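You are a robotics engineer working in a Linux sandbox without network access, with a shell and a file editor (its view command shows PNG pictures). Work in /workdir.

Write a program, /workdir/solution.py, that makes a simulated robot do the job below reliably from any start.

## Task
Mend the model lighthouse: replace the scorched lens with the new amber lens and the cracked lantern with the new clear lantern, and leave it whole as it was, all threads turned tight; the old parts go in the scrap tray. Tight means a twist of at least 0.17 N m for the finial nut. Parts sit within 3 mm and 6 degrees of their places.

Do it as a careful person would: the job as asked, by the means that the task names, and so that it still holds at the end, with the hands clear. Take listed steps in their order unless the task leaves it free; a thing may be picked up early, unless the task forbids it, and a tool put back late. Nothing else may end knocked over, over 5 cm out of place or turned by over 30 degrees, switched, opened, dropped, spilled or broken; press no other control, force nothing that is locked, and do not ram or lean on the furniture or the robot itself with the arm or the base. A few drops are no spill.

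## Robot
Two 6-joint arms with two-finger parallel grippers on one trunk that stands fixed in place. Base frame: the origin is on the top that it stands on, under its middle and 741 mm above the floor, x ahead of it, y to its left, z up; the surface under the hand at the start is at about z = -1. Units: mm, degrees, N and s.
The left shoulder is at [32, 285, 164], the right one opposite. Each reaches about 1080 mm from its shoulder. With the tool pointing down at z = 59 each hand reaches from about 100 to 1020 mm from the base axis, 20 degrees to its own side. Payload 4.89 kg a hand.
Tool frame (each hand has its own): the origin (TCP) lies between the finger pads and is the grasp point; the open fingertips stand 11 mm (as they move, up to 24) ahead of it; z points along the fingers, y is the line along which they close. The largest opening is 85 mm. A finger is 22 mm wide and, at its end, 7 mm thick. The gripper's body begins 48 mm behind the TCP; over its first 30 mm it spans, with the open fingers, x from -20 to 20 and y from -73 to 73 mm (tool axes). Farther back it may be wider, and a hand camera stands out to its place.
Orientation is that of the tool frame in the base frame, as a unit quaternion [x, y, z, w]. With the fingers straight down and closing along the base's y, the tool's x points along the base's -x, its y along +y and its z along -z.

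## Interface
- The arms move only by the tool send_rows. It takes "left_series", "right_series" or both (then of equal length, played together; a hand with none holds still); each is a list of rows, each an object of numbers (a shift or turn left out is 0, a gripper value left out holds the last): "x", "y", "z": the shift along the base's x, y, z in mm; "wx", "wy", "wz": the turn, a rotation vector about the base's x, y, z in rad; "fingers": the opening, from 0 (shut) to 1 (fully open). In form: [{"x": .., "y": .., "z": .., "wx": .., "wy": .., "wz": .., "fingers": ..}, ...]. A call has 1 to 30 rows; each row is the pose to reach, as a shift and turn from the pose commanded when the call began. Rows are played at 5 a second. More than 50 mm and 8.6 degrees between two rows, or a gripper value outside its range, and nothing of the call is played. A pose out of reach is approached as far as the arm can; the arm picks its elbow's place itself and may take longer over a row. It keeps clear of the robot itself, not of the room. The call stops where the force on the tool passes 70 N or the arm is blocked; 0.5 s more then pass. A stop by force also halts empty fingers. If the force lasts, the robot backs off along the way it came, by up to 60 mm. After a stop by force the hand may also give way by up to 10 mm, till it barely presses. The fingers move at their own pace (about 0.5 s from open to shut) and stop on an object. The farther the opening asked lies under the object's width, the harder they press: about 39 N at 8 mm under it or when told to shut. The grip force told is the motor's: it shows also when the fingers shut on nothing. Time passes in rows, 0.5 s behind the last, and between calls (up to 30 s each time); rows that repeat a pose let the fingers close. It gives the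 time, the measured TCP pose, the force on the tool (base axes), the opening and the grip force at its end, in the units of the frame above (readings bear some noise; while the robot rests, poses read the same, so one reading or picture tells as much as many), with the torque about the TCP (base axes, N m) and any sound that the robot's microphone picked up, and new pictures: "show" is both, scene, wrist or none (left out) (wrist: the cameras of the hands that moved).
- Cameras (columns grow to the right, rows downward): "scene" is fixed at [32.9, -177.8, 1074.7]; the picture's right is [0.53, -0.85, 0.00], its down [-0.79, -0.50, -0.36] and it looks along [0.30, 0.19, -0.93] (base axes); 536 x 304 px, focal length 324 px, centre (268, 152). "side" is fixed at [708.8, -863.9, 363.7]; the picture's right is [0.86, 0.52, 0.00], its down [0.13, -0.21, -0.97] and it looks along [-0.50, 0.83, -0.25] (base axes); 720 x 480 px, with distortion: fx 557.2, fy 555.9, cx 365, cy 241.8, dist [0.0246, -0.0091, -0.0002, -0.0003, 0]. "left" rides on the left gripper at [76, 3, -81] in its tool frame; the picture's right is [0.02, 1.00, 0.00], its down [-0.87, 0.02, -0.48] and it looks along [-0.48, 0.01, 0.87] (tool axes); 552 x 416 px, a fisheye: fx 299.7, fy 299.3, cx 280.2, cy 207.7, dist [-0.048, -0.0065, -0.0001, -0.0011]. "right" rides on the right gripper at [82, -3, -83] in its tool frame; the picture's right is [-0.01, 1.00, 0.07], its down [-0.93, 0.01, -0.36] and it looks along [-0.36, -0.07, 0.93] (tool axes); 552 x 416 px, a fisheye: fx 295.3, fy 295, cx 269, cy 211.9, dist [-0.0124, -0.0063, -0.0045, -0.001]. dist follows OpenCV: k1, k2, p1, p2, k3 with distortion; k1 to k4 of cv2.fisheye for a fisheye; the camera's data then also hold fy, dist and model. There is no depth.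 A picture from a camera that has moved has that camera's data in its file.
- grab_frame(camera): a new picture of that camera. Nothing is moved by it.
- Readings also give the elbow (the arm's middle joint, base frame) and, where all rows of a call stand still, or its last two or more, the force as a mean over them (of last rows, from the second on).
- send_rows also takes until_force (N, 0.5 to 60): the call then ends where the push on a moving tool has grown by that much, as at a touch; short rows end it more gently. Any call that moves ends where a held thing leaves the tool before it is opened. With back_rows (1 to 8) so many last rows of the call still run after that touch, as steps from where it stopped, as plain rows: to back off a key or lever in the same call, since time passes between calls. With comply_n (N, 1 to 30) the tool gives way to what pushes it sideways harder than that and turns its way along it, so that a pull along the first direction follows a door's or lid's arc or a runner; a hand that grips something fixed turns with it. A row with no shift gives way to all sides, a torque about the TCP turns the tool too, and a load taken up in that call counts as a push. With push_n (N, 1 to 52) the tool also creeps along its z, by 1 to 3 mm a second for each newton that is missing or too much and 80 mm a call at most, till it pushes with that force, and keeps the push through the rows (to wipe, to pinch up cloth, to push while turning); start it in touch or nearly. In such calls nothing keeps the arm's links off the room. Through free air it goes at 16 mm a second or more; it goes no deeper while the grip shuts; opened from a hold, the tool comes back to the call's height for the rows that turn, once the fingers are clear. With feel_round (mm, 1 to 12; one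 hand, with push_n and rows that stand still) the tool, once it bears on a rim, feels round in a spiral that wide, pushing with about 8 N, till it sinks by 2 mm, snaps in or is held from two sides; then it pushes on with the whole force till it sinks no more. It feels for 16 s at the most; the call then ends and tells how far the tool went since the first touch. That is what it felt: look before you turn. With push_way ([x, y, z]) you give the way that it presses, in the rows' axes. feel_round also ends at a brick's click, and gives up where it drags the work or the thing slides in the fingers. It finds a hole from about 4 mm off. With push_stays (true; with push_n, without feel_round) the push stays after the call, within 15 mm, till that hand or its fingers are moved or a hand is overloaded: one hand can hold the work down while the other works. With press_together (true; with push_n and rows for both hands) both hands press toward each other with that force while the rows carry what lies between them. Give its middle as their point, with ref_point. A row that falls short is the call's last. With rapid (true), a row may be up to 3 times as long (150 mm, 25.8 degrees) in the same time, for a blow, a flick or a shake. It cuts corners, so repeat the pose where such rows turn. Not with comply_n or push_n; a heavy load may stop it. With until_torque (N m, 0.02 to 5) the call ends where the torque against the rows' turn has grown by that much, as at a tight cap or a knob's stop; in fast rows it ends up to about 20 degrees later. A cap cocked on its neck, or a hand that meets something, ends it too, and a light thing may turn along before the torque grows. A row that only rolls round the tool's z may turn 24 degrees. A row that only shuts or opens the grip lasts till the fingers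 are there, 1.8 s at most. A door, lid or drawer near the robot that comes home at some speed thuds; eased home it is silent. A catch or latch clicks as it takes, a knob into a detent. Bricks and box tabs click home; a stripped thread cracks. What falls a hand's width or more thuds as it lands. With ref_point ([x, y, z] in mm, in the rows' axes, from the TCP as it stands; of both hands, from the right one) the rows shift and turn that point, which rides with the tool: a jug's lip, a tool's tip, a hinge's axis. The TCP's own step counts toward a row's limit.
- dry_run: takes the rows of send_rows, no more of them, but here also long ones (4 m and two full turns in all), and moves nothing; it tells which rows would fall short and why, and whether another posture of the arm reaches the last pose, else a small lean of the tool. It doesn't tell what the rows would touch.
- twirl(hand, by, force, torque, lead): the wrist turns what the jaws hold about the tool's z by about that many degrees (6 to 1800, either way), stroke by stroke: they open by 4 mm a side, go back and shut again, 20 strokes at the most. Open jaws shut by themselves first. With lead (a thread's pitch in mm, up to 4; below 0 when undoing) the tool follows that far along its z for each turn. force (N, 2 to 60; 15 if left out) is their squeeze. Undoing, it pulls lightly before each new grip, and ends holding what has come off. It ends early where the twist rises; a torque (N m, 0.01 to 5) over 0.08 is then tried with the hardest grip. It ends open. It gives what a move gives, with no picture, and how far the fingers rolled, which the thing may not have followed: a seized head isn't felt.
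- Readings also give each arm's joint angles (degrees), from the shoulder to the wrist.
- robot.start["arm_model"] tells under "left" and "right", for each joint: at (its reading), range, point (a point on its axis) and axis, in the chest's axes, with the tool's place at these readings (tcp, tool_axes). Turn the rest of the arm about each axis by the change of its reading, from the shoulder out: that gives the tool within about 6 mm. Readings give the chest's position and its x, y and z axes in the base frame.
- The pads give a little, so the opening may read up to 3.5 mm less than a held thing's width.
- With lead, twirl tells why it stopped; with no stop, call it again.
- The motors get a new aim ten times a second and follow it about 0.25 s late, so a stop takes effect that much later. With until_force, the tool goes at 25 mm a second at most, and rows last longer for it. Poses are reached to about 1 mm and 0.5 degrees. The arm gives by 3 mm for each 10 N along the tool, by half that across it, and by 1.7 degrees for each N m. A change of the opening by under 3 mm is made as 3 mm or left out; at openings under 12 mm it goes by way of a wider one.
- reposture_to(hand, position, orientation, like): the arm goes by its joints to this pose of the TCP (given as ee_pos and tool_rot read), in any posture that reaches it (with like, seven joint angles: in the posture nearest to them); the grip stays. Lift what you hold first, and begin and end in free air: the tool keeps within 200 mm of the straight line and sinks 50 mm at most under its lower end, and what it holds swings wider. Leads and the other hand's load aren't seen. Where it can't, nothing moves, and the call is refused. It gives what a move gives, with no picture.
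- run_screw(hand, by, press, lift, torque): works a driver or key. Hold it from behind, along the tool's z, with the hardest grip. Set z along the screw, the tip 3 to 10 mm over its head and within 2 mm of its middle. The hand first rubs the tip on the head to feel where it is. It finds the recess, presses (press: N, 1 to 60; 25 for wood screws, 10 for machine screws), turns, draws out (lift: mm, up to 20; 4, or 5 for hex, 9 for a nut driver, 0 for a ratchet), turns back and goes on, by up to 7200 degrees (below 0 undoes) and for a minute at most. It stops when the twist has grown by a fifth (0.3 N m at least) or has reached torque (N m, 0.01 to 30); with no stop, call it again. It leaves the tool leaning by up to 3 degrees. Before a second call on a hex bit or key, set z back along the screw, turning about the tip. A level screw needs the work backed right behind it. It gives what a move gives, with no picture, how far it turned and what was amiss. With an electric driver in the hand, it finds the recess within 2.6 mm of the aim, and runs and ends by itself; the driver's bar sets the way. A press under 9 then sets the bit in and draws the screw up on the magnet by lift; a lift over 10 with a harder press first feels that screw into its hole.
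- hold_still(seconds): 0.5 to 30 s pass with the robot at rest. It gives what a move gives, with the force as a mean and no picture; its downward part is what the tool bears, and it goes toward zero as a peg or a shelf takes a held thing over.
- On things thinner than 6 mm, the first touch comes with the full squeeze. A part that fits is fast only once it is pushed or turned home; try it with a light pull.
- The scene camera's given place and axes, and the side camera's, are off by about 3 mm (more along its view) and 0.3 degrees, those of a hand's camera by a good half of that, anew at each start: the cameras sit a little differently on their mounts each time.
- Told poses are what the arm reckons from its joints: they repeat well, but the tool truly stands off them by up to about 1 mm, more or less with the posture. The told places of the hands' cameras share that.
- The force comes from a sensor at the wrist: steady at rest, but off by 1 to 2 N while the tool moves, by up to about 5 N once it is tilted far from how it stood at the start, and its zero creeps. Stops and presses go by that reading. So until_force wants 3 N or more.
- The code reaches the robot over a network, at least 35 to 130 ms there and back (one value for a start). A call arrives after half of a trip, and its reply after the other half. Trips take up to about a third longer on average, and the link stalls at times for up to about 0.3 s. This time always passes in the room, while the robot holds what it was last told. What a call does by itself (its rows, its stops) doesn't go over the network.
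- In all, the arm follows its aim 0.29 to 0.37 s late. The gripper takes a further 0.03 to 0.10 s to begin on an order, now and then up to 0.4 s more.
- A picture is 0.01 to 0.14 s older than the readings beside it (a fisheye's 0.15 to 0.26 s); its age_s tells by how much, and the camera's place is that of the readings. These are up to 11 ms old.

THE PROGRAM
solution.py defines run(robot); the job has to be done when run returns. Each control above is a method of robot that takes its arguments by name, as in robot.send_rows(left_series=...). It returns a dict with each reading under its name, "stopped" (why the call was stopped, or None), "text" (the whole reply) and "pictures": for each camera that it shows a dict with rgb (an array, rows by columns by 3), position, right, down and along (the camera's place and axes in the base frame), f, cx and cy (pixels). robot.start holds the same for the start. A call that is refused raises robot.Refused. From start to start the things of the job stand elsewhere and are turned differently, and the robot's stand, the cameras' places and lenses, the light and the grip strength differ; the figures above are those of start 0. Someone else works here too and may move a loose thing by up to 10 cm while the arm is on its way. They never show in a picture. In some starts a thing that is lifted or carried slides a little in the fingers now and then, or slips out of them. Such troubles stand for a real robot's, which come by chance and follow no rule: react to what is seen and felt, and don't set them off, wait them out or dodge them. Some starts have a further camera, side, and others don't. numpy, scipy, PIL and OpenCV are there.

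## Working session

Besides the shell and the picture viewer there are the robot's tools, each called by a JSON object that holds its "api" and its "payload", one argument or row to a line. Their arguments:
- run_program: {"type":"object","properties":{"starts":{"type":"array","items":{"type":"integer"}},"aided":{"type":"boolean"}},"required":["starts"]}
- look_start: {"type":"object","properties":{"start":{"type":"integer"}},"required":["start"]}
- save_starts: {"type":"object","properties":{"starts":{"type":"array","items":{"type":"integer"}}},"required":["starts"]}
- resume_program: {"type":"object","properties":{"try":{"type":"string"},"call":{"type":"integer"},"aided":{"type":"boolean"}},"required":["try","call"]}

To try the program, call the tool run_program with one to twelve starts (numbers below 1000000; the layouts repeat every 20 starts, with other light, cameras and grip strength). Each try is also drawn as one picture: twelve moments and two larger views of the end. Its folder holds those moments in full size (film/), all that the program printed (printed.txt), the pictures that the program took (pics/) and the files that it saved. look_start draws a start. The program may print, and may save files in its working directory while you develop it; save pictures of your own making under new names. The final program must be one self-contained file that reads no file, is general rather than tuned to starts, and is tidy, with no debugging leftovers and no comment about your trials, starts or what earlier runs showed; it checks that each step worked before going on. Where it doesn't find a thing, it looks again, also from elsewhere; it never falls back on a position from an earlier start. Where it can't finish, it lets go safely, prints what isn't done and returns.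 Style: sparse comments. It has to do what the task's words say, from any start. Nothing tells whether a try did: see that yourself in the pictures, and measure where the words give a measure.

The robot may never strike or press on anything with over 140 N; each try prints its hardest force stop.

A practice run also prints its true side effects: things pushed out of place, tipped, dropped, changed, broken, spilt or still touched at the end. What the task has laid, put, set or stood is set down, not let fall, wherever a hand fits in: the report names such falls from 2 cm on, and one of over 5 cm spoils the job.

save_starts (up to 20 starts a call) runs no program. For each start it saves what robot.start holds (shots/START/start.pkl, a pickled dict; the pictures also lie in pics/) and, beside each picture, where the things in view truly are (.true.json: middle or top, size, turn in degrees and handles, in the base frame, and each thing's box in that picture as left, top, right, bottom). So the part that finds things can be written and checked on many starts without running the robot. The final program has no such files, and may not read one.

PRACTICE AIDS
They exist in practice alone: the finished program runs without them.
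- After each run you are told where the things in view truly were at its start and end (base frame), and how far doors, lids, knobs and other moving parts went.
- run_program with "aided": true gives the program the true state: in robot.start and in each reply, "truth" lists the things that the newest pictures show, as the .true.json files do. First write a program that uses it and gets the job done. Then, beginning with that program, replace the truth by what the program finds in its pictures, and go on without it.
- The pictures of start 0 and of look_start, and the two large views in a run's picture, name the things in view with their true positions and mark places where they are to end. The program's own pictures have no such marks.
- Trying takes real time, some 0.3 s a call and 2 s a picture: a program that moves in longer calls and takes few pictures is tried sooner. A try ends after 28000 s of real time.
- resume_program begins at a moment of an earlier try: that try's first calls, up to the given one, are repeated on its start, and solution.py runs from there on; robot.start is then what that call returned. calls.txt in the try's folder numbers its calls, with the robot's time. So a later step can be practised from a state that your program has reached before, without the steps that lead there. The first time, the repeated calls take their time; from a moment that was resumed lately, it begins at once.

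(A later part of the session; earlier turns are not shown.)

View /workdir/runs/047_start42/film.png

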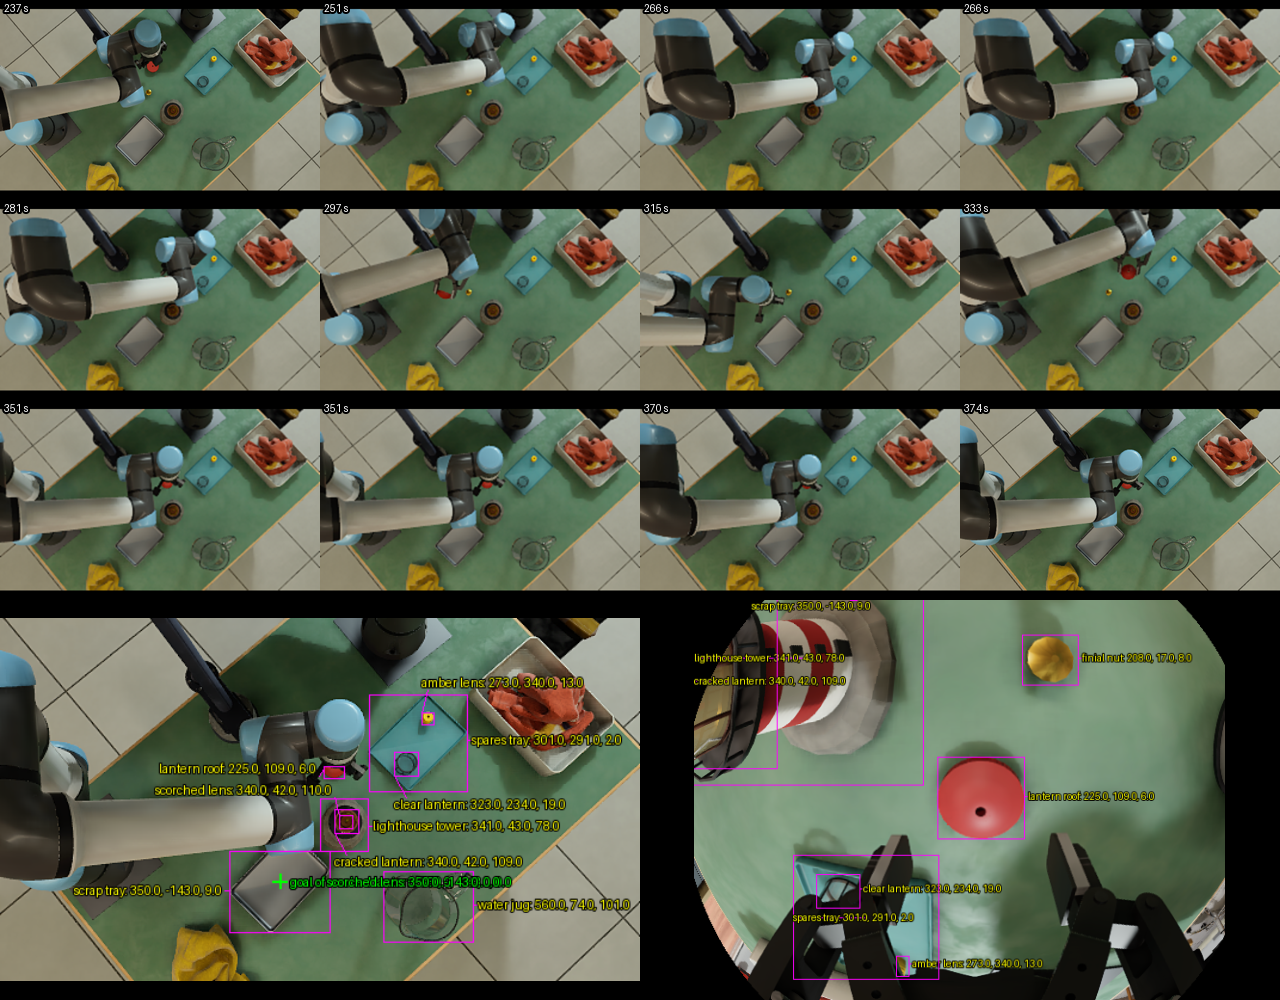

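```bash
cd /workdir && cat mk.sh && wc -l src/*.py && cat src/a_head.py src/e_arm.py
```

```text
#!/bin/bash
# mk.sh dev|final
cd /workdir; if [ "$1" = final ]; then cat src/*.py > solution.py; else cat src/*.py harness.py $2 > solution.py; fi; python3 -c "import solution"
   55 src/a_head.py
  285 src/b_vision.py
   15 src/c_shapes.py
   90 src/d_cues.py
  185 src/e_arm.py
  196 src/f_bench.py
  174 src/g_finder.py
  275 src/h_handler.py
  298 src/i_job.py
 1573 total
"""Mends the model lighthouse: swaps its lens and lantern and tightens the finial nut."""
from dataclasses import dataclass, replace
from functools import cached_property
from itertools import islice

import cv2
import numpy as np
from scipy import ndimage
from scipy.spatial.transform import Rotation

UP = np.array([0.0, 0.0, 1.0])
LEVEL = Rotation.identity()
TOOL_DOWN = Rotation.from_quat([0, 1, 0, 0])
CELL = 4.0
CELLS = np.mgrid[40:720:CELL, -640:640:CELL, 0:1].transpose(1, 2, 3, 0)[:, :, 0]


def unit(v):
    return v / (np.linalg.norm(v, axis=-1, keepdims=True) + 1e-9)


def turn(axis, degrees):
    return Rotation.from_rotvec(np.radians(degrees) * np.asarray(axis, float))


def leaning(heading, tilt):
    return turn(UP, heading) * turn([0, 1, 0], tilt)


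def pointing(yaw, pitch=0.0):
    """The tool pointing down, turned by yaw and leaned by pitch toward its camera."""
    return leaning(yaw, -pitch) * TOOL_DOWN


def at_height(point, z):
    return np.array([point[0], point[1], z], float)


def apart(a, b):
    return np.linalg.norm(np.asarray(a)[..., :2] - np.asarray(b)[..., :2], axis=-1)


def ramp(x, low, high):
    return np.clip((x - low) / (high - low), 0, 1)


def wrapped(angle, period=360):
    return (angle + period / 2) % period - period / 2


def tip_reach(opening):
    """How far the fingertips stand ahead of the TCP."""
    return np.sqrt(57.15 ** 2 - (opening / 2 - 5.5) ** 2) - 32.65


class Trouble(Exception):
    """A step did not work."""


@dataclass(frozen=True, eq=False)
class Pose:
    """A pose of the hand with the width between its fingers, and how much speaks against it."""

    tcp: np.ndarray
    yaw: float
    pitch: float
    width: float
    cost: float = 0.0

    @property
    def rotation(self):
        return pointing(self.yaw, self.pitch)


class Arm:
    WRIST_RANGE, NEAREST = 168, 272

    def __init__(self, robot, name):
        self.robot, self.name, self.reading = robot, name, robot.start
        self.side = 1 if name == "left" else -1
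        self.base = np.add(robot.start["chest position"], robot.start["arm_model"][name]["point"][0])
        self.mount = np.zeros(6)
        self.ground = None
        self.calibrated = self.resting = False

    def read(self, what):
        return np.array(self.reading[f"{self.name}_{what}"], float)

    @property
    def tcp(self):
        return self.read("ee_pos")

    @property
    def rotation(self):
        return Rotation.from_quat(self.read("tool_rot"))

    @property
    def opening(self):
        return float(self.read("width"))

    @property
    def squeeze(self):
        return float(self.read("grip_force"))

    @property
    def push(self):
        return self.read("ft_force")[2]

    @property
    def twist(self):
        return self.read("torque")[2]

    @property
    def angles(self):
        """Yaw (unwrapped by the joints), pitch and roll of the tool."""
        joints = self.read("joint angles")
        rough = self.side * (joints[6] - joints[0])
        yaw, roll, pitch = (self.rotation * TOOL_DOWN.inv()).as_euler("ZXY", degrees=True)
        return np.array([rough + wrapped(yaw - rough), -pitch, roll])

    @property
    def yaw(self):
        return self.angles[0]

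    def middle_yaw(self, point):
        """The yaw at a point with the last joint in the middle of its range."""
        x, y = (point - self.base)[:2]
        return np.degrees(np.arctan2(y, x) + self.side * np.arcsin(min(134 / np.hypot(x, y), 1)))

    def nearest_yaw(self, point, yaw, spare=0):
        middle, span = self.middle_yaw(point), self.WRIST_RANGE - spare
        return np.clip(yaw, middle - span, middle + span)

    def yaws(self, point, step=10, through=None):
        middle = self.middle_yaw(point)
        yaws = (middle if through is None else through) + np.arange(-720, 720, step)
        return yaws[np.abs(yaws - middle) < self.WRIST_RANGE - 2]

    def wrist(self, pose):
        """Points along the wrist and the end of the forearm."""
        along = pose.rotation.apply(UP)
        third = pose.tcp - 242 * along
        out, left, _ = turn(UP, self.middle_yaw(third)).as_matrix().T
        second = third - 100 * unit(np.cross(along, left))
        first = second + 127 * self.side * left
        return np.array([third + 120 * along, third + 60 * along, third, (third + second) / 2, second,
                         (second + first) / 2, first, first - 90 * out + 60 * UP])

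    def rows(self, poses, opening=None):
        rows, last = [], np.zeros(3)
        for position, rotation in poses:
            spin = (rotation * self.rotation.inv()).as_rotvec()
            last = spin - 2 * np.pi * unit(spin) if spin @ last < -1 else spin
            row = dict(zip(("x", "y", "z", "wx", "wy", "wz"), np.r_[position - self.tcp, last].tolist()))
            rows.append(row if opening is None else dict(row, fingers=min(opening / 85, 1)))
        return {f"{self.name}_series": rows}

    def send(self, poses, opening=None, **stops):
        self.reading = self.robot.send_rows(**self.rows(poses, opening), **stops)
        self.resting = False
        return bool(self.reading["stopped"])

    def rest(self):
        """Lets the arm come to rest, so that its readings and pictures agree."""
        if not self.resting:
            self.reading, self.resting = self.robot.hold_still(seconds=0.5), True

    def reaches(self, poses):
        return "would fall short" not in self.robot.dry_run(**self.rows(poses))["text"]

    def glide(self, position, yaw=None, pitch=0.0, opening=None, step=40, slack=8, **stops):
        """Goes straight to a pose; tells whether something stopped it."""
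        goal = np.array([self.yaw if yaw is None else yaw, pitch, 0])
        count = int(max(np.linalg.norm(position - self.tcp) / step, np.linalg.norm(goal - self.angles) / 8)) + 1
        for left in range(count, 0, -30):
            start, angles, poses = self.tcp, self.angles, []
            for share in np.arange(1, min(left, 30) + 1) / left:
                a = angles + share * (goal - angles)
                rotation = Rotation.from_euler("ZXY", [a[0], a[2], -a[1]], degrees=True) * TOOL_DOWN
                poses.append((start + share * (position - start), rotation))
            if self.send(poses, opening, **stops) or np.linalg.norm(self.tcp - poses[-1][0]) > slack:
                return True
        return False

    def go(self, position, yaw=None, pitch=0.0, opening=None, step=40, slack=8):
        if self.glide(np.asarray(position, float), yaw, pitch, opening, step, slack):
            raise Trouble(f"the {self.name} arm did not get to {np.round(position)}")

    def shift(self, by, step=20, **stops):
        """Moves without turning; tells whether something stopped it."""
        count = min(int(np.ceil(np.linalg.norm(by) / step)), 30)
        return count > 0 and self.send([(self.tcp + by * (k + 1) / count, self.rotation) for k in range(count)], **stops)

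    def settle(self, position, rotation, tolerance=0.5):
        """Takes out what is left of the error across the level."""
        self.rest()
        for gain in (1.0, 0.8, 0.6, 0.5):
            miss = (rotation * self.rotation.inv()).as_rotvec()
            if apart(position, self.tcp) < tolerance and np.degrees(np.linalg.norm(miss[:2])) < 0.4:
                break
            shift = at_height(position - self.tcp, 0)
            self.send([(self.tcp + gain * shift, Rotation.from_rotvec(gain * at_height(miss, 0)) * self.rotation)])

    def roll(self, degrees, rise=0.0, step=23, **stops):
        """Turns about the tool's axis, clockwise from above if positive."""
        count = min(int(abs(degrees) / step) + 1, 30)
        shares = np.arange(1, count + 1) / count
        return self.send([(self.tcp + s * rise * UP, self.rotation * turn(UP, s * degrees)) for s in shares], **stops)

    def fingers(self, opening):
        self.send([(self.tcp, self.rotation)], opening)
        return self.opening

    def touch_down(self, depth):
        """Sinks gently by up to depth; tells whether it met something."""
        return self.shift(-depth * UP, step=2.0, until_force=4)

    def press(self, force):
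        """Bears down on what it holds until the wrist reads this force."""
        for _ in range(4):
            if abs(self.push - force) < 1.5:
                break
            self.shift(UP * np.clip(0.4 * (self.push - force), -9, 9), step=3.0)

    def look(self, held=0.0):
        self.rest()
        picture = self.robot.grab_frame(camera=self.name)["pictures"][self.name]
        view = View(picture, (self.tcp, self.rotation, self.opening, held), self.mount, self.ground)
        self.ground = view.ground
        return view

    def stand_by(self):
        self.shift(UP * max(330 - self.tcp[2], 0), step=30)
        self.go([380, 240 * self.side, 500], 0)

    def retire(self):
        self.stand_by()
        self.go([20, 240 * self.side, 520], -60 * self.side)
```

```bash
cd /workdir && cat src/h_handler.py
```

```text
class Handler(Finder):
    """Takes, carries and sets down the parts."""

    PECKS = [(0, 0), (0, 0), (1, 0), (-1, 0), (0, 1), (0, -1), (2, 0), (-2, 0)]

    def __init__(self, robot):
        super().__init__(robot)
        self.in_hand = self.held_width = None

    @property
    def load(self):
        """The held part as it is in the room."""
        return self.in_hand.moved(self.arm.tcp, self.arm.rotation)

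    @load.setter
    def load(self, body):
        self.in_hand = body.moved(-self.arm.tcp).moved(0, self.arm.rotation.inv())

    def holding(self):
        return self.arm.squeeze > 8 and self.arm.opening > 0.4 * self.held_width

    def shut_on(self, part, width):
        self.held_width = width
        opening = self.arm.fingers(0 if part is self.bench.nut else width - 4.5)
        if not self.holding() or not -3.5 < opening - width < 2:
            self.arm.fingers(width + 16)
            raise Trouble(f"the fingers missed the {part.name}")

    def note_load(self, part, body):
        self.held = part
        x, y, z = turn(UP, -self.arm.yaw).apply(body.axis)
        if abs(y) < 0.7:
            body = replace(body, rotation=leaning(self.arm.yaw, np.degrees(np.arctan2(x, z))))
        self.load = fit(body, [self.arm.look()], (1, 1, 0.05, 0.1, 0.3, 1))[0]

    def check_load(self):
        """Looks whether the held part has slid in the fingers."""
        views, before = [self.arm.look()], self.load
        if not self.holding():
            raise Trouble(f"the {self.held.name} has slipped out")
        now = fit(before, views, (0.5, 0.5, 0.03, 0.1, 0.3, 0), reaches=(2, 1.5, 1.5))[0]
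        if now.match < np.clip(0.85 * before.match, 0.45, 0.72) or apart(now.middle, before.middle) > 0.7:
            now = fit(before, views, (2, 2, 2, 0.3, 4, 0))[0]
            if now.match < max(0.8 * before.match, 0.45):
                guesses = [slide(before.changed(np.array([0, 0, rise, 0, lean, 0])), views, 9)
                           for rise in range(-12, 22, 3) for lean in (0, -9, 9, -18, 18, -30, 30)]
                guesses.sort(key=lambda body: -body.match)
                now = best([now] + [fit(guess, views, (3, 3, 3, 0.3, 8, 0))[0] for guess in guesses[:8]])
        self.load = now

    def layings(self, part, axis):
        """The pitches that lay down a part with this axis in the tool frame, each with what speaks against it."""
        if abs(axis[1]) > 0.7:
            ways = [(90, 0.0)]
        else:
            lean = np.degrees(np.arctan2(-axis[0], -axis[2]))
            ways = {(rest, wrapped(lean - sign * rest, 180 if part.reversible else 360))
                    for rest in part.rests for sign in (1, -1)}
        return [((0 if self.bench.is_scrap(part) else rest) + abs(pitch) / 8, pitch)
                for rest, pitch in ways if -68 < pitch < 38]

    def grip_point(self, part, foot):
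        return foot + (part.grip + tip_reach(self.bench.width(part))) * UP

    def grasps(self, part, body):
        arm, width = self.arm, self.bench.width(part)
        if body.lying:
            ways = [(yaw, width) for yaw in arm.yaws(body.middle, 180, body.heading)]
        else:
            ways = [(yaw, width) for yaw in arm.yaws(body.middle, 10, arm.yaw)]
        if abs(body.tilt - 90) < 12:
            ways += [(yaw, part.shape.height * body.scale) for yaw in arm.yaws(body.middle, 180, body.heading + 90)]
        for yaw, across in ways:
            for pitch in (0, 30, -30, -60):
                laying, _ = min(self.layings(part, pointing(yaw, pitch).inv().apply(body.axis)))
                cost = (abs(pitch) + laying) / 4 + 4 * (across != width)
                yield self.aimed(Pose(body.middle, yaw, pitch, across, cost), part, body)

    def aimed(self, pose, part, body):
        """The pose shifted so that its pads take the part."""
        if body.tilt < 10 and not pose.pitch:
            return replace(pose, tcp=self.grip_point(part, body.point(part.waist) - part.waist * UP))
        tips = body.point(part.waist) + pose.rotation.apply([2.5, 0, 9])
        tips[2] = max(tips[2], body.bottom + 1.5 + 11 * abs(np.sin(np.radians(pose.pitch))))
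        return replace(pose, tcp=tips - pose.rotation.apply(UP) * tip_reach(pose.width))

    def lower_round(self, part, tcp, pitch=0.0):
        """Lowers the open fingers round a part."""
        arm = self.arm
        arm.settle(tcp, pointing(arm.yaw, pitch), 1.0)
        if arm.shift(UP * (tcp[2] - arm.tcp[2]), step=4, until_force=5):
            arm.shift(1.5 * UP)
            if arm.tcp[2] > tcp[2] + 4:
                raise Trouble(f"the fingers met something beside the {part.name}")

    def drag_clear(self, part):
        """Pulls a part that lies hemmed in a little way into the open, by any grip that fits."""
        arm, body, place = self.arm, part.body, self.bench.floor(part.body.middle)
        sizes = body.scale * np.array([2 * part.shape.radius, part.shape.height])
        pose = self.handiest((self.aimed(Pose(place, yaw, pitch, np.hypot(*sizes) - 6, pitch / 8), part, body)
                              for yaw in arm.yaws(place) for pitch in (0, 18)), part)
        way = max((turn(UP, heading).apply([45, 0, 0]) for heading in range(0, 360, 20)),
                  key=lambda way: self.bench.room(place + np.outer([0.3, 0.6, 1], way), part).sum())
        self.travel(pose.tcp + 120 * UP, pose.yaw, pose.pitch, pose.width + 14)
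        self.lower_round(part, pose.tcp, pose.pitch)
        arm.fingers(sizes.min() - 5)
        arm.shift(way + 3 * UP, step=5, until_force=8)
        arm.fingers(pose.width + 14)
        part.body = body.moved(at_height(arm.tcp - pose.tcp, 0))
        arm.shift(50 * UP)

    def pick_up(self, part):
        """Picks up a loose part as it lies; tells whether it stands upright in a plumb hand."""
        for dragged in (False, True):
            views = [self.find(part)]
            pose = self.handiest(self.grasps(part, part.body), part)
            hemmed_in = self.bench.crowding(pose, part) > 14
            if dragged or not (hemmed_in and part.body.lying):
                break
            self.drag_clear(part)
        arm = self.arm
        above = 2 * (part.body.middle[2] - part.body.bottom) - part.grip + 8
        if pose.pitch or abs(pose.yaw - arm.yaw) > 15:
            self.travel(pose.tcp + 130 * UP, pose.yaw, pose.pitch)
        guard = {"until_force": 6, "step": 5} if hemmed_in else {}
        if arm.glide(pose.tcp + above * UP, pose.yaw, pose.pitch, pose.width + 14, **guard):
            raise Trouble(f"the hand met something over the {part.name}")
        for lowered in (False, True):
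            views.append(self.look())
            part.body = self.recognise(part, part.body, views, 5)
            if not part.body:
                raise Trouble(f"the {part.name} has moved")
            if not lowered:
                self.lower_round(part, self.aimed(pose, part, part.body).tcp, pose.pitch)
        self.shut_on(part, pose.width)
        self.note_load(part, part.body)
        arm.go(arm.tcp + 40 * UP, pitch=pose.pitch, step=15)
        return part.body.tilt < 10 and not pose.pitch

    def take_off(self, part):
        arm, bench = self.arm, self.bench
        views = [self.find_tower(40, opening=bench.width(part) + 16)]
        body = self.recognise(part, bench.seated(part), views, 2)
        if not body:
            raise Trouble(f"the {part.name} is not on the tower")
        arm.go(self.grip_point(part, body.foot) + (part.shape.height - part.grip + 5) * UP)
        self.lower_round(part, self.grip_point(part, body.foot))
        body = self.recognise(part, body, views + [self.look()], 2)
        if not body:
            raise Trouble("the lighthouse has moved")
        arm.settle(body.foot, pointing(arm.yaw), 0.6)
        self.shut_on(part, bench.width(part))
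        self.lift_off(part, body)

    def lift_off(self, part, body):
        arm, bench = self.arm, self.bench
        self.note_load(part, body)
        start = arm.tcp
        if arm.shift(UP * (bench.gallery.point(GALLERY.height + 10) - body.foot)[2], step=5, until_force=9):
            if self.holding():
                arm.touch_down(arm.tcp[2] - start[2])
                self.release()
            self.held = None
            raise Trouble(f"the {part.name} did not come off the rod")
        bench.stack.remove(part)

    def clings(self, body, lift):
        """Whether a body has gone along with the pads, which were opened and lifted."""
        views, across = [self.arm.look()], self.arm.rotation.apply([0, 1, 0])
        seen = best(fit_height(body.moved(side * across), views) for side in (0, -6, 6))
        shift = seen.foot - body.foot
        risen = lift > 0 and body.match > 0.45 and shift[2] > 0.8 * lift
        return seen.match > 0.45 and (risen or abs(shift @ across) > 4)

    def let_go(self, body, lift=0):
        """Opens the fingers round a body; where it clings to them, shuts them and tries again."""
        arm, width = self.arm, self.arm.opening
        for _ in range(12):
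            z = arm.tcp[2]
            arm.fingers(width + 12)
            if arm.tcp[2] > z - 1.5:
                arm.shift(lift * UP)
                if not self.clings(body, lift):
                    return
                arm.shift(-lift * UP)
            arm.fingers(width - 3)
        arm.fingers(width + 12)

    def release(self):
        body = self.load
        self.let_go(body, lift=5)
        self.held.body, self.held = replace(body, scale=self.bench.gallery.scale), None

    def tcp_to_lay(self, place, yaw, pitch):
        body = self.in_hand.moved(0, pointing(yaw, pitch))
        tips = pointing(yaw, pitch).apply([[x, 0, tip_reach(self.held_width)] for x in (-11, 11)])
        return place - at_height(body.middle, min(body.bottom, *tips[:, 2]))

    def next_grasp_cost(self, place, yaw, pitch):
        """How awkward the held part will be to stand up once it is laid down in this way."""
        part, body = self.held, self.in_hand.moved(0, pointing(yaw, pitch)).resting_on(place)
        if not body.lying or self.bench.is_scrap(part):
            return 0
        return min(pose.cost + self.bench.crowding(pose, part) for pose in self.grasps(part, body) if pose.pitch >= 0)

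    def set_down(self, places):
        """Sets the held part down on the handiest of the places, as upright as the hand can."""
        part, arm = self.held, self.arm
        poses = {Pose(self.tcp_to_lay(place, yaw, pitch), yaw, pitch, self.held_width,
                      2 * rank + cost + 2 * self.next_grasp_cost(place, yaw, pitch)): place
                 for rank, place in enumerate(places) for cost, pitch in self.layings(part, self.in_hand.axis)
                 for yaw in arm.yaws(place, 15)}
        pose = self.handiest(poses, part)
        place, yaw = poses[pose], pose.yaw
        self.travel(pose.tcp + 50 * UP, yaw, pose.pitch)
        before = self.in_hand.axis
        self.check_load()
        pitch = np.clip(pose.pitch + np.degrees(np.cross(before, self.in_hand.axis)[1]), -68, 38)
        tcp = self.tcp_to_lay(place, yaw, pitch)
        touched = arm.glide(tcp + 8 * UP, yaw, pitch, step=5, until_force=5) or arm.touch_down(20)
        if not self.holding():
            raise Trouble(f"the {part.name} has slipped out")
        if not touched or arm.tcp[2] > tcp[2] + 7:
            self.bench.bad_spots.append(place)
            raise Trouble(f"the {part.name} did not come to stand")
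        self.release()
        arm.shift(45 * UP)

    def set_aside(self):
        self.set_down(self.bench.free_spots(self.arms, self.bench.gallery.foot, self.held))

    def upright_at(self, foot, yaw):
        """The TCP and pitch that stand the held part upright at a place."""
        x, _, z = self.in_hand.axis
        pitch = np.degrees(np.arctan2(-x, -z))
        pitch = pitch if abs(pitch) > 1.5 else 0.0
        return foot - pointing(yaw, pitch).apply(self.in_hand.foot), pitch

    def peck(self, yaw, offset, high, low):
        """Lowers the held part on the tower's axis between two heights; gives the height where it touched."""
        arm, gallery = self.arm, self.bench.gallery
        self.check_load()
        if self.held is not self.bench.roof and self.grip_point(self.held, self.load.foot)[2] > arm.tcp[2] + 5:
            raise Trouble(f"the {self.held.name} has slid too deep between the fingers")
        foot = at_height(gallery.foot, min(self.load.foot[2], gallery.point(high)[2]))
        tcp, pitch = self.upright_at(foot + pointing(yaw).apply([*offset, 0]), yaw)
        if abs(pitch - arm.angles[1]) > 1 or arm.tcp[2] > tcp[2] + 2:
            arm.glide(tcp, yaw, pitch, step=4, until_force=4)
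        arm.settle(tcp, pointing(yaw, pitch))
        if not arm.touch_down(self.load.foot[2] - gallery.point(low)[2]) or not self.holding():
            raise Trouble(f"the {self.held.name} did not meet the tower")
        return gallery.to_own(self.load.foot)[2]

    def put_on_rod(self, entry, deep_enough):
        """Lowers the held part over the rod, through its tight entry, until it rests deep enough."""
        part, arm, bench = self.held, self.arm, self.bench
        view = self.find_tower(self.in_hand.foot[2] + 25, back=45)
        yaw = arm.yaw
        self.check_load()
        tcp, pitch = self.upright_at(bench.gallery.point(GALLERY.height + 14), yaw)
        arm.go(tcp, yaw, pitch)
        if part is not bench.roof and not self.spot_tower([view, self.look()], 3):
            raise Trouble("the lighthouse has moved")
        # A touch beside the hole tells how far the part really is from the camera.
        error = bench.gallery.scale * (self.peck(yaw, (0, 3.5), entry + 6, entry - 10) - entry)
        view = arm.look()
        ray = self.load.middle - view.camera()[0]
        self.load = fit(self.load.moved(-error * ray / ray[2]), [view], (1, 1, 0.03, 0.1, 0.3, 1))[0]
        for offset in self.PECKS if abs(error) < 6 else ():
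            arm.shift(2.5 * UP)
            if self.peck(yaw, offset, entry + 4, part.seat - 7) < deep_enough:
                return
        raise Trouble(f"the {part.name} did not go onto the tower")
```

```bash
cd /workdir && cat src/i_job.py
```

```text
class Job(Handler):
    THREAD_PITCH = 1.0
    SNUG, TIGHT, WELL_TIGHT = 0.07, 0.19, 0.27
    DRAG_PER_NEWTON = 0.001

    def __init__(self, robot):
        super().__init__(robot)
        self.mishaps = (Trouble, robot.Refused)
        self.steadying = False

    def steady_tower(self):
        """Takes the tower by its gallery with the other hand, from the side."""
        bench, helper = self.bench, self.other_arm
        self.withdraw()
        self.arm.stand_by()
        self.steadying = True
        helper.stand_by()
        x, y, _ = bench.gallery.foot - helper.base
        grips = [Pose(bench.gallery.point(7) - 7 * pointing(yaw, 60).apply(UP), yaw, 60, 85)
                 for yaw in np.degrees(np.arctan2(y, x)) - helper.side * np.arange(15, 80, 15)]
        for grip in sorted(grips, key=lambda grip: bench.in_the_way(grip, helper.wrist(grip))):
            short = grip.tcp - 65 * grip.rotation.apply(UP)
            way = [(at_height(short, 330), pointing(k * grip.yaw, k * grip.pitch)) for k in (0.3, 0.6, 1)]
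            if helper.reaches(way + [(short, grip.rotation), (grip.tcp, grip.rotation)]):
                helper.go(at_height(short, 330), grip.yaw, grip.pitch, grip.width)
                helper.go(short, grip.yaw, grip.pitch)
                if helper.glide(grip.tcp, grip.yaw, grip.pitch, step=5, until_force=6):
                    raise Trouble("the other hand met something beside the tower")
                helper.settle(grip.tcp, grip.rotation, 1.0)
                helper.fingers(2 * GALLERY.radius * bench.gallery.scale - 6)
                if helper.squeeze < 8:
                    raise Trouble("the other hand missed the tower")
                return
        raise Trouble("the other hand does not reach the tower")

    def leave_tower(self):
        helper = self.other_arm
        self.arm.stand_by()
        helper.fingers(85)
        helper.shift(-65 * helper.rotation.apply(UP), step=10)
        helper.retire()
        self.steadying = False

    def see_nut(self):
        """Brings the open hand over the tower; gives the view and how far the nut stands over its seat."""
        bench = self.bench
        view = self.find_tower(60, opening=bench.width(bench.nut) + 16)
        seated = bench.seated(bench.nut)
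        body = fit_height(seated, [view], (0, 3, 6))
        if body.match < 0.42:
            bench.stack.remove(bench.nut)
            bench.nut.body = None
            raise Trouble("the nut is not on the rod")
        return view, max(body.foot[2] - seated.foot[2], 0)

    def nut_grip_point(self, rise):
        return self.grip_point(self.bench.nut, self.bench.seated(self.bench.nut).foot + np.clip(rise, 0, 7) * UP)

    def gripped_nut(self):
        return Body(NUT, self.arm.tcp - self.grip_point(self.bench.nut, 0), self.bench.gallery.scale)

    def reach_for_nut(self):
        view, rise = self.see_nut()
        self.lower_round(self.bench.nut, self.nut_grip_point(rise))
        if not self.spot_tower([view, self.look()], 3):
            raise Trouble("the lighthouse has moved")
        return rise

    def grip_nut(self, rise, way):
        """Takes the nut anew, with the wrist wound back for a stroke one way (1 tightens); gives push and twist."""
        arm, nut = self.arm, self.bench.nut
        if arm.squeeze > 8:
            self.let_go(self.load if self.held else self.gripped_nut())
        self.held = None
        tcp = self.nut_grip_point(rise)
        if abs(arm.angles[1]) > 1 or apart(arm.tcp, tcp) > 3:
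            arm.go(tcp)
        arm.roll(self.stroke_left(-way), rise=tcp[2] - arm.tcp[2])
        if abs(arm.tcp[2] - tcp[2]) > 1.5:
            arm.go(tcp)
        arm.settle(tcp, pointing(arm.yaw), 0.7)
        unloaded = arm.push, arm.twist
        self.shut_on(nut, self.bench.width(nut))
        return unloaded

    def stroke_left(self, way):
        return self.arm.yaw - self.arm.middle_yaw(self.arm.tcp) + way * Arm.WRIST_RANGE

    def spin(self, way, slack):
        """Runs the nut along its thread for one stroke; gives how far it should have risen and whether it bound."""
        arm, begun = self.arm, self.arm.yaw
        bound = arm.roll(self.stroke_left(way), step=12 if way > 0 else 18, push_n=10, until_torque=self.SNUG)
        return (arm.yaw - begun) / 360 * self.THREAD_PITCH, bound or way * (arm.twist - slack) > self.SNUG

    def wrench(self, rise, way, enough):
        """Turns the nut in small steps, bearing down unless the tower is held; gives the twists felt."""
        arm, twists = self.arm, []
        unloaded, slack = self.grip_nut(rise, way)
        push = 2 if self.steadying else np.clip(0.45 * arm.squeeze, 15, 30)
        arm.press(unloaded + push)
        for _ in range(20 if self.steadying else 10):
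            arm.roll(way * (3 if way > 0 and twists and twists[-1] > 0.2 else 5))
            twists.append(way * (arm.twist - slack) - self.DRAG_PER_NEWTON * push)
            slipping = len(twists) > 4 and way * (twists[-1] - max(twists[:-3])) < 0.02
            if enough(twists) or slipping and not self.steadying:
                break
        arm.press(unloaded + 2)
        return twists

    def wrench_steadied(self, way, enough):
        self.steady_tower()
        twists = self.wrench(self.reach_for_nut(), way, enough)
        self.withdraw()
        return twists

    def loosen(self, rise):
        def loose(twists):
            return len(twists) > 2 and max(twists[-2:]) < 0.05

        if self.wrench(rise, -1, loose)[-1] > self.SNUG:
            if self.wrench_steadied(-1, loose)[-1] > self.SNUG:
                raise Trouble("the nut does not come loose")
            self.reach_for_nut()

    def tighten(self, rise):
        """Tells whether the nut has come to its seat."""
        def tight(twists):
            return twists[-1] > self.WELL_TIGHT

        twists = self.wrench(rise, 1, tight)
        if np.mean(twists[-2:]) < self.SNUG:
            return False
        if not tight(twists) and max(twists + self.wrench_steadied(1, tight)) < self.TIGHT:
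            raise Trouble("the nut does not get tight")
        return True

    def comes_free(self, unloaded):
        """Tries the nut with a light pull."""
        self.arm.press(unloaded)
        start = self.arm.tcp[2]
        for _ in range(8):
            if self.arm.push < unloaded - 1.5:
                return False
            if self.arm.tcp[2] > start + 3:
                return True
            self.arm.shift(1.0 * UP)
        return False

    def unscrew(self):
        arm, nut = self.arm, self.bench.nut
        rise = self.reach_for_nut()
        self.loosen(rise)
        for _ in range(18):
            unloaded, slack = self.grip_nut(rise, -1)
            risen, bound = self.spin(-1, slack)
            rise += risen
            if bound and rise < 2:
                self.loosen(rise)
            if rise > 5 and self.comes_free(unloaded):
                self.lift_off(nut, fit_height(self.gripped_nut(), [arm.look()]))
                return
        raise Trouble("the nut does not come off")

    def screw_on(self):
        bench = self.bench
        rise = (self.load.foot - bench.seated(bench.nut).foot)[2] if self.held else self.reach_for_nut()
        for _ in range(18):
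            risen, bound = self.spin(1, self.grip_nut(rise, 1)[1])
            rise += risen
            if bound and self.tighten(rise):
                return
        raise Trouble("the nut does not come to its seat")

    def take(self, part):
        """Gets a part into the hand: upright, unless it is scrap."""
        bench = self.bench
        if self.held is part:
            return
        if part in bench.stack:
            return self.unscrew() if part is bench.nut else self.take_off(part)
        for _ in range(7):
            if self.pick_up(part) or bench.is_scrap(part):
                return
            self.set_aside()
        raise Trouble(f"the {part.name} will not stand upright")

    def reaches_scrap(self, arm):
        return apart(arm.base, self.bench.scrap.centre) > Arm.NEAREST - 5

    def park(self, part):
        self.employ(self.reaches_scrap)
        self.take(part)
        self.set_aside()

    def see_scrap_tray(self):
        bench = self.bench
        self.travel(at_height(bench.scrap.centre, bench.table + 240))
        if not bench.spot_scrap_tray([self.look()]) and not bench.spot_scrap_tray(list(islice(self.lookouts(), 3))):
            raise Trouble("the scrap tray is not to be seen")

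    def discard(self, part):
        self.employ(self.reaches_scrap)
        self.take(part)
        self.see_scrap_tray()
        self.set_down(self.bench.scrap_spots(part, self.arm))

    def install(self, part):
        bench = self.bench
        self.take(part)
        self.put_on_rod(bench.lens.seat if part is bench.lantern else GALLERY.height, part.seat + 2.8)
        self.release()
        bench.stack.append(part)
        self.arm.shift(UP * (bench.gallery.point(GALLERY.height + 40) - self.arm.tcp)[2])
        if not self.recognise(part, bench.seated(part), [self.look()], 3):
            raise Trouble(f"the {part.name} does not sit in its place")

    def fasten(self, nut):
        if nut not in self.bench.stack:
            self.take(nut)
            self.put_on_rod(GALLERY.height, GALLERY.height - 3)
            self.bench.stack.append(nut)
        self.screw_on()
        self.withdraw()
        if self.see_nut()[1] > 2.5:
            self.park(nut)
            raise Trouble("the nut is stuck above its seat")

    def check_scrap(self, part):
        views = islice(self.lookouts(), 3)
        if not part.body or all(slide(part.body, [view], 8).match < 0.3 for view in views):
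            self.employ(self.reaches_scrap)
            self.see_scrap_tray()
            self.find(part)
        if self.bench.scrap.margin(part.body.middle) < 10:
            self.discard(part)

    def withdraw(self):
        """Takes the hands clear, with nothing in them but a part that is being carried."""
        arm = self.arm
        arm.rest()
        if self.held and not self.holding():
            self.held.body = self.held = None
        if not self.held and arm.squeeze > 8:
            self.let_go(self.gripped_nut())
        arm.shift(UP * max(250 - arm.tcp[2], 0), step=10)
        if self.steadying:
            self.leave_tower()

    def recover(self):
        """Empties the hand after a mishap and sees whether a lost part has dropped onto the rod."""
        bench, part = self.bench, self.held
        self.withdraw()
        if self.held:
            self.set_aside()
        elif part and apart(self.arm.tcp, bench.gallery.foot) < 100:
            self.travel(bench.gallery.point(GALLERY.height + 60), opening=bench.width(part) + 16)
            views = [self.look()]
            seen = [self.recognise(part, bench.seated(part).moved(z * UP), views, 4) for z in (0, 6)]
            if any(body and body.match > 0.55 for body in seen):
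                bench.stack.append(part)

    def attempt(self, step, *parts, tries=8):
        """Does a step, anew after each mishap; gives the last mishap if it never worked."""
        mishap = None
        for _ in range(tries):
            try:
                if mishap:
                    self.recover()
                return step(*parts)
            except self.mishaps as error:
                mishap = error
        return mishap

    def steps(self):
        bench = self.bench
        return [("find the lighthouse and the trays", self.survey),
                ("take off the finial nut", self.park, bench.nut),
                ("take off the roof", self.park, bench.roof),
                ("put the cracked lantern in the scrap tray", self.discard, bench.old_lantern),
                ("put the scorched lens in the scrap tray", self.discard, bench.old_lens),
                ("fit the amber lens", self.install, bench.lens),
                ("fit the clear lantern", self.install, bench.lantern),
                ("put the roof back", self.install, bench.roof),
                ("screw the finial nut tight", self.fasten, bench.nut),
                ("check that the cracked lantern is in the tray", self.check_scrap, bench.old_lantern),
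                ("check that the scorched lens is in the tray", self.check_scrap, bench.old_lens)]


def run(robot):
    job = Job(robot)
    steps = job.steps()
    for index, (_, *step) in enumerate(steps):
        mishap = job.attempt(*step)
        if mishap:
            job.attempt(job.recover, tries=3)
            print(f"Stopped: {mishap}. Not done: {'; '.join(name for name, *_ in steps[index:])}.")
            return
    print("The lighthouse is mended.")
```

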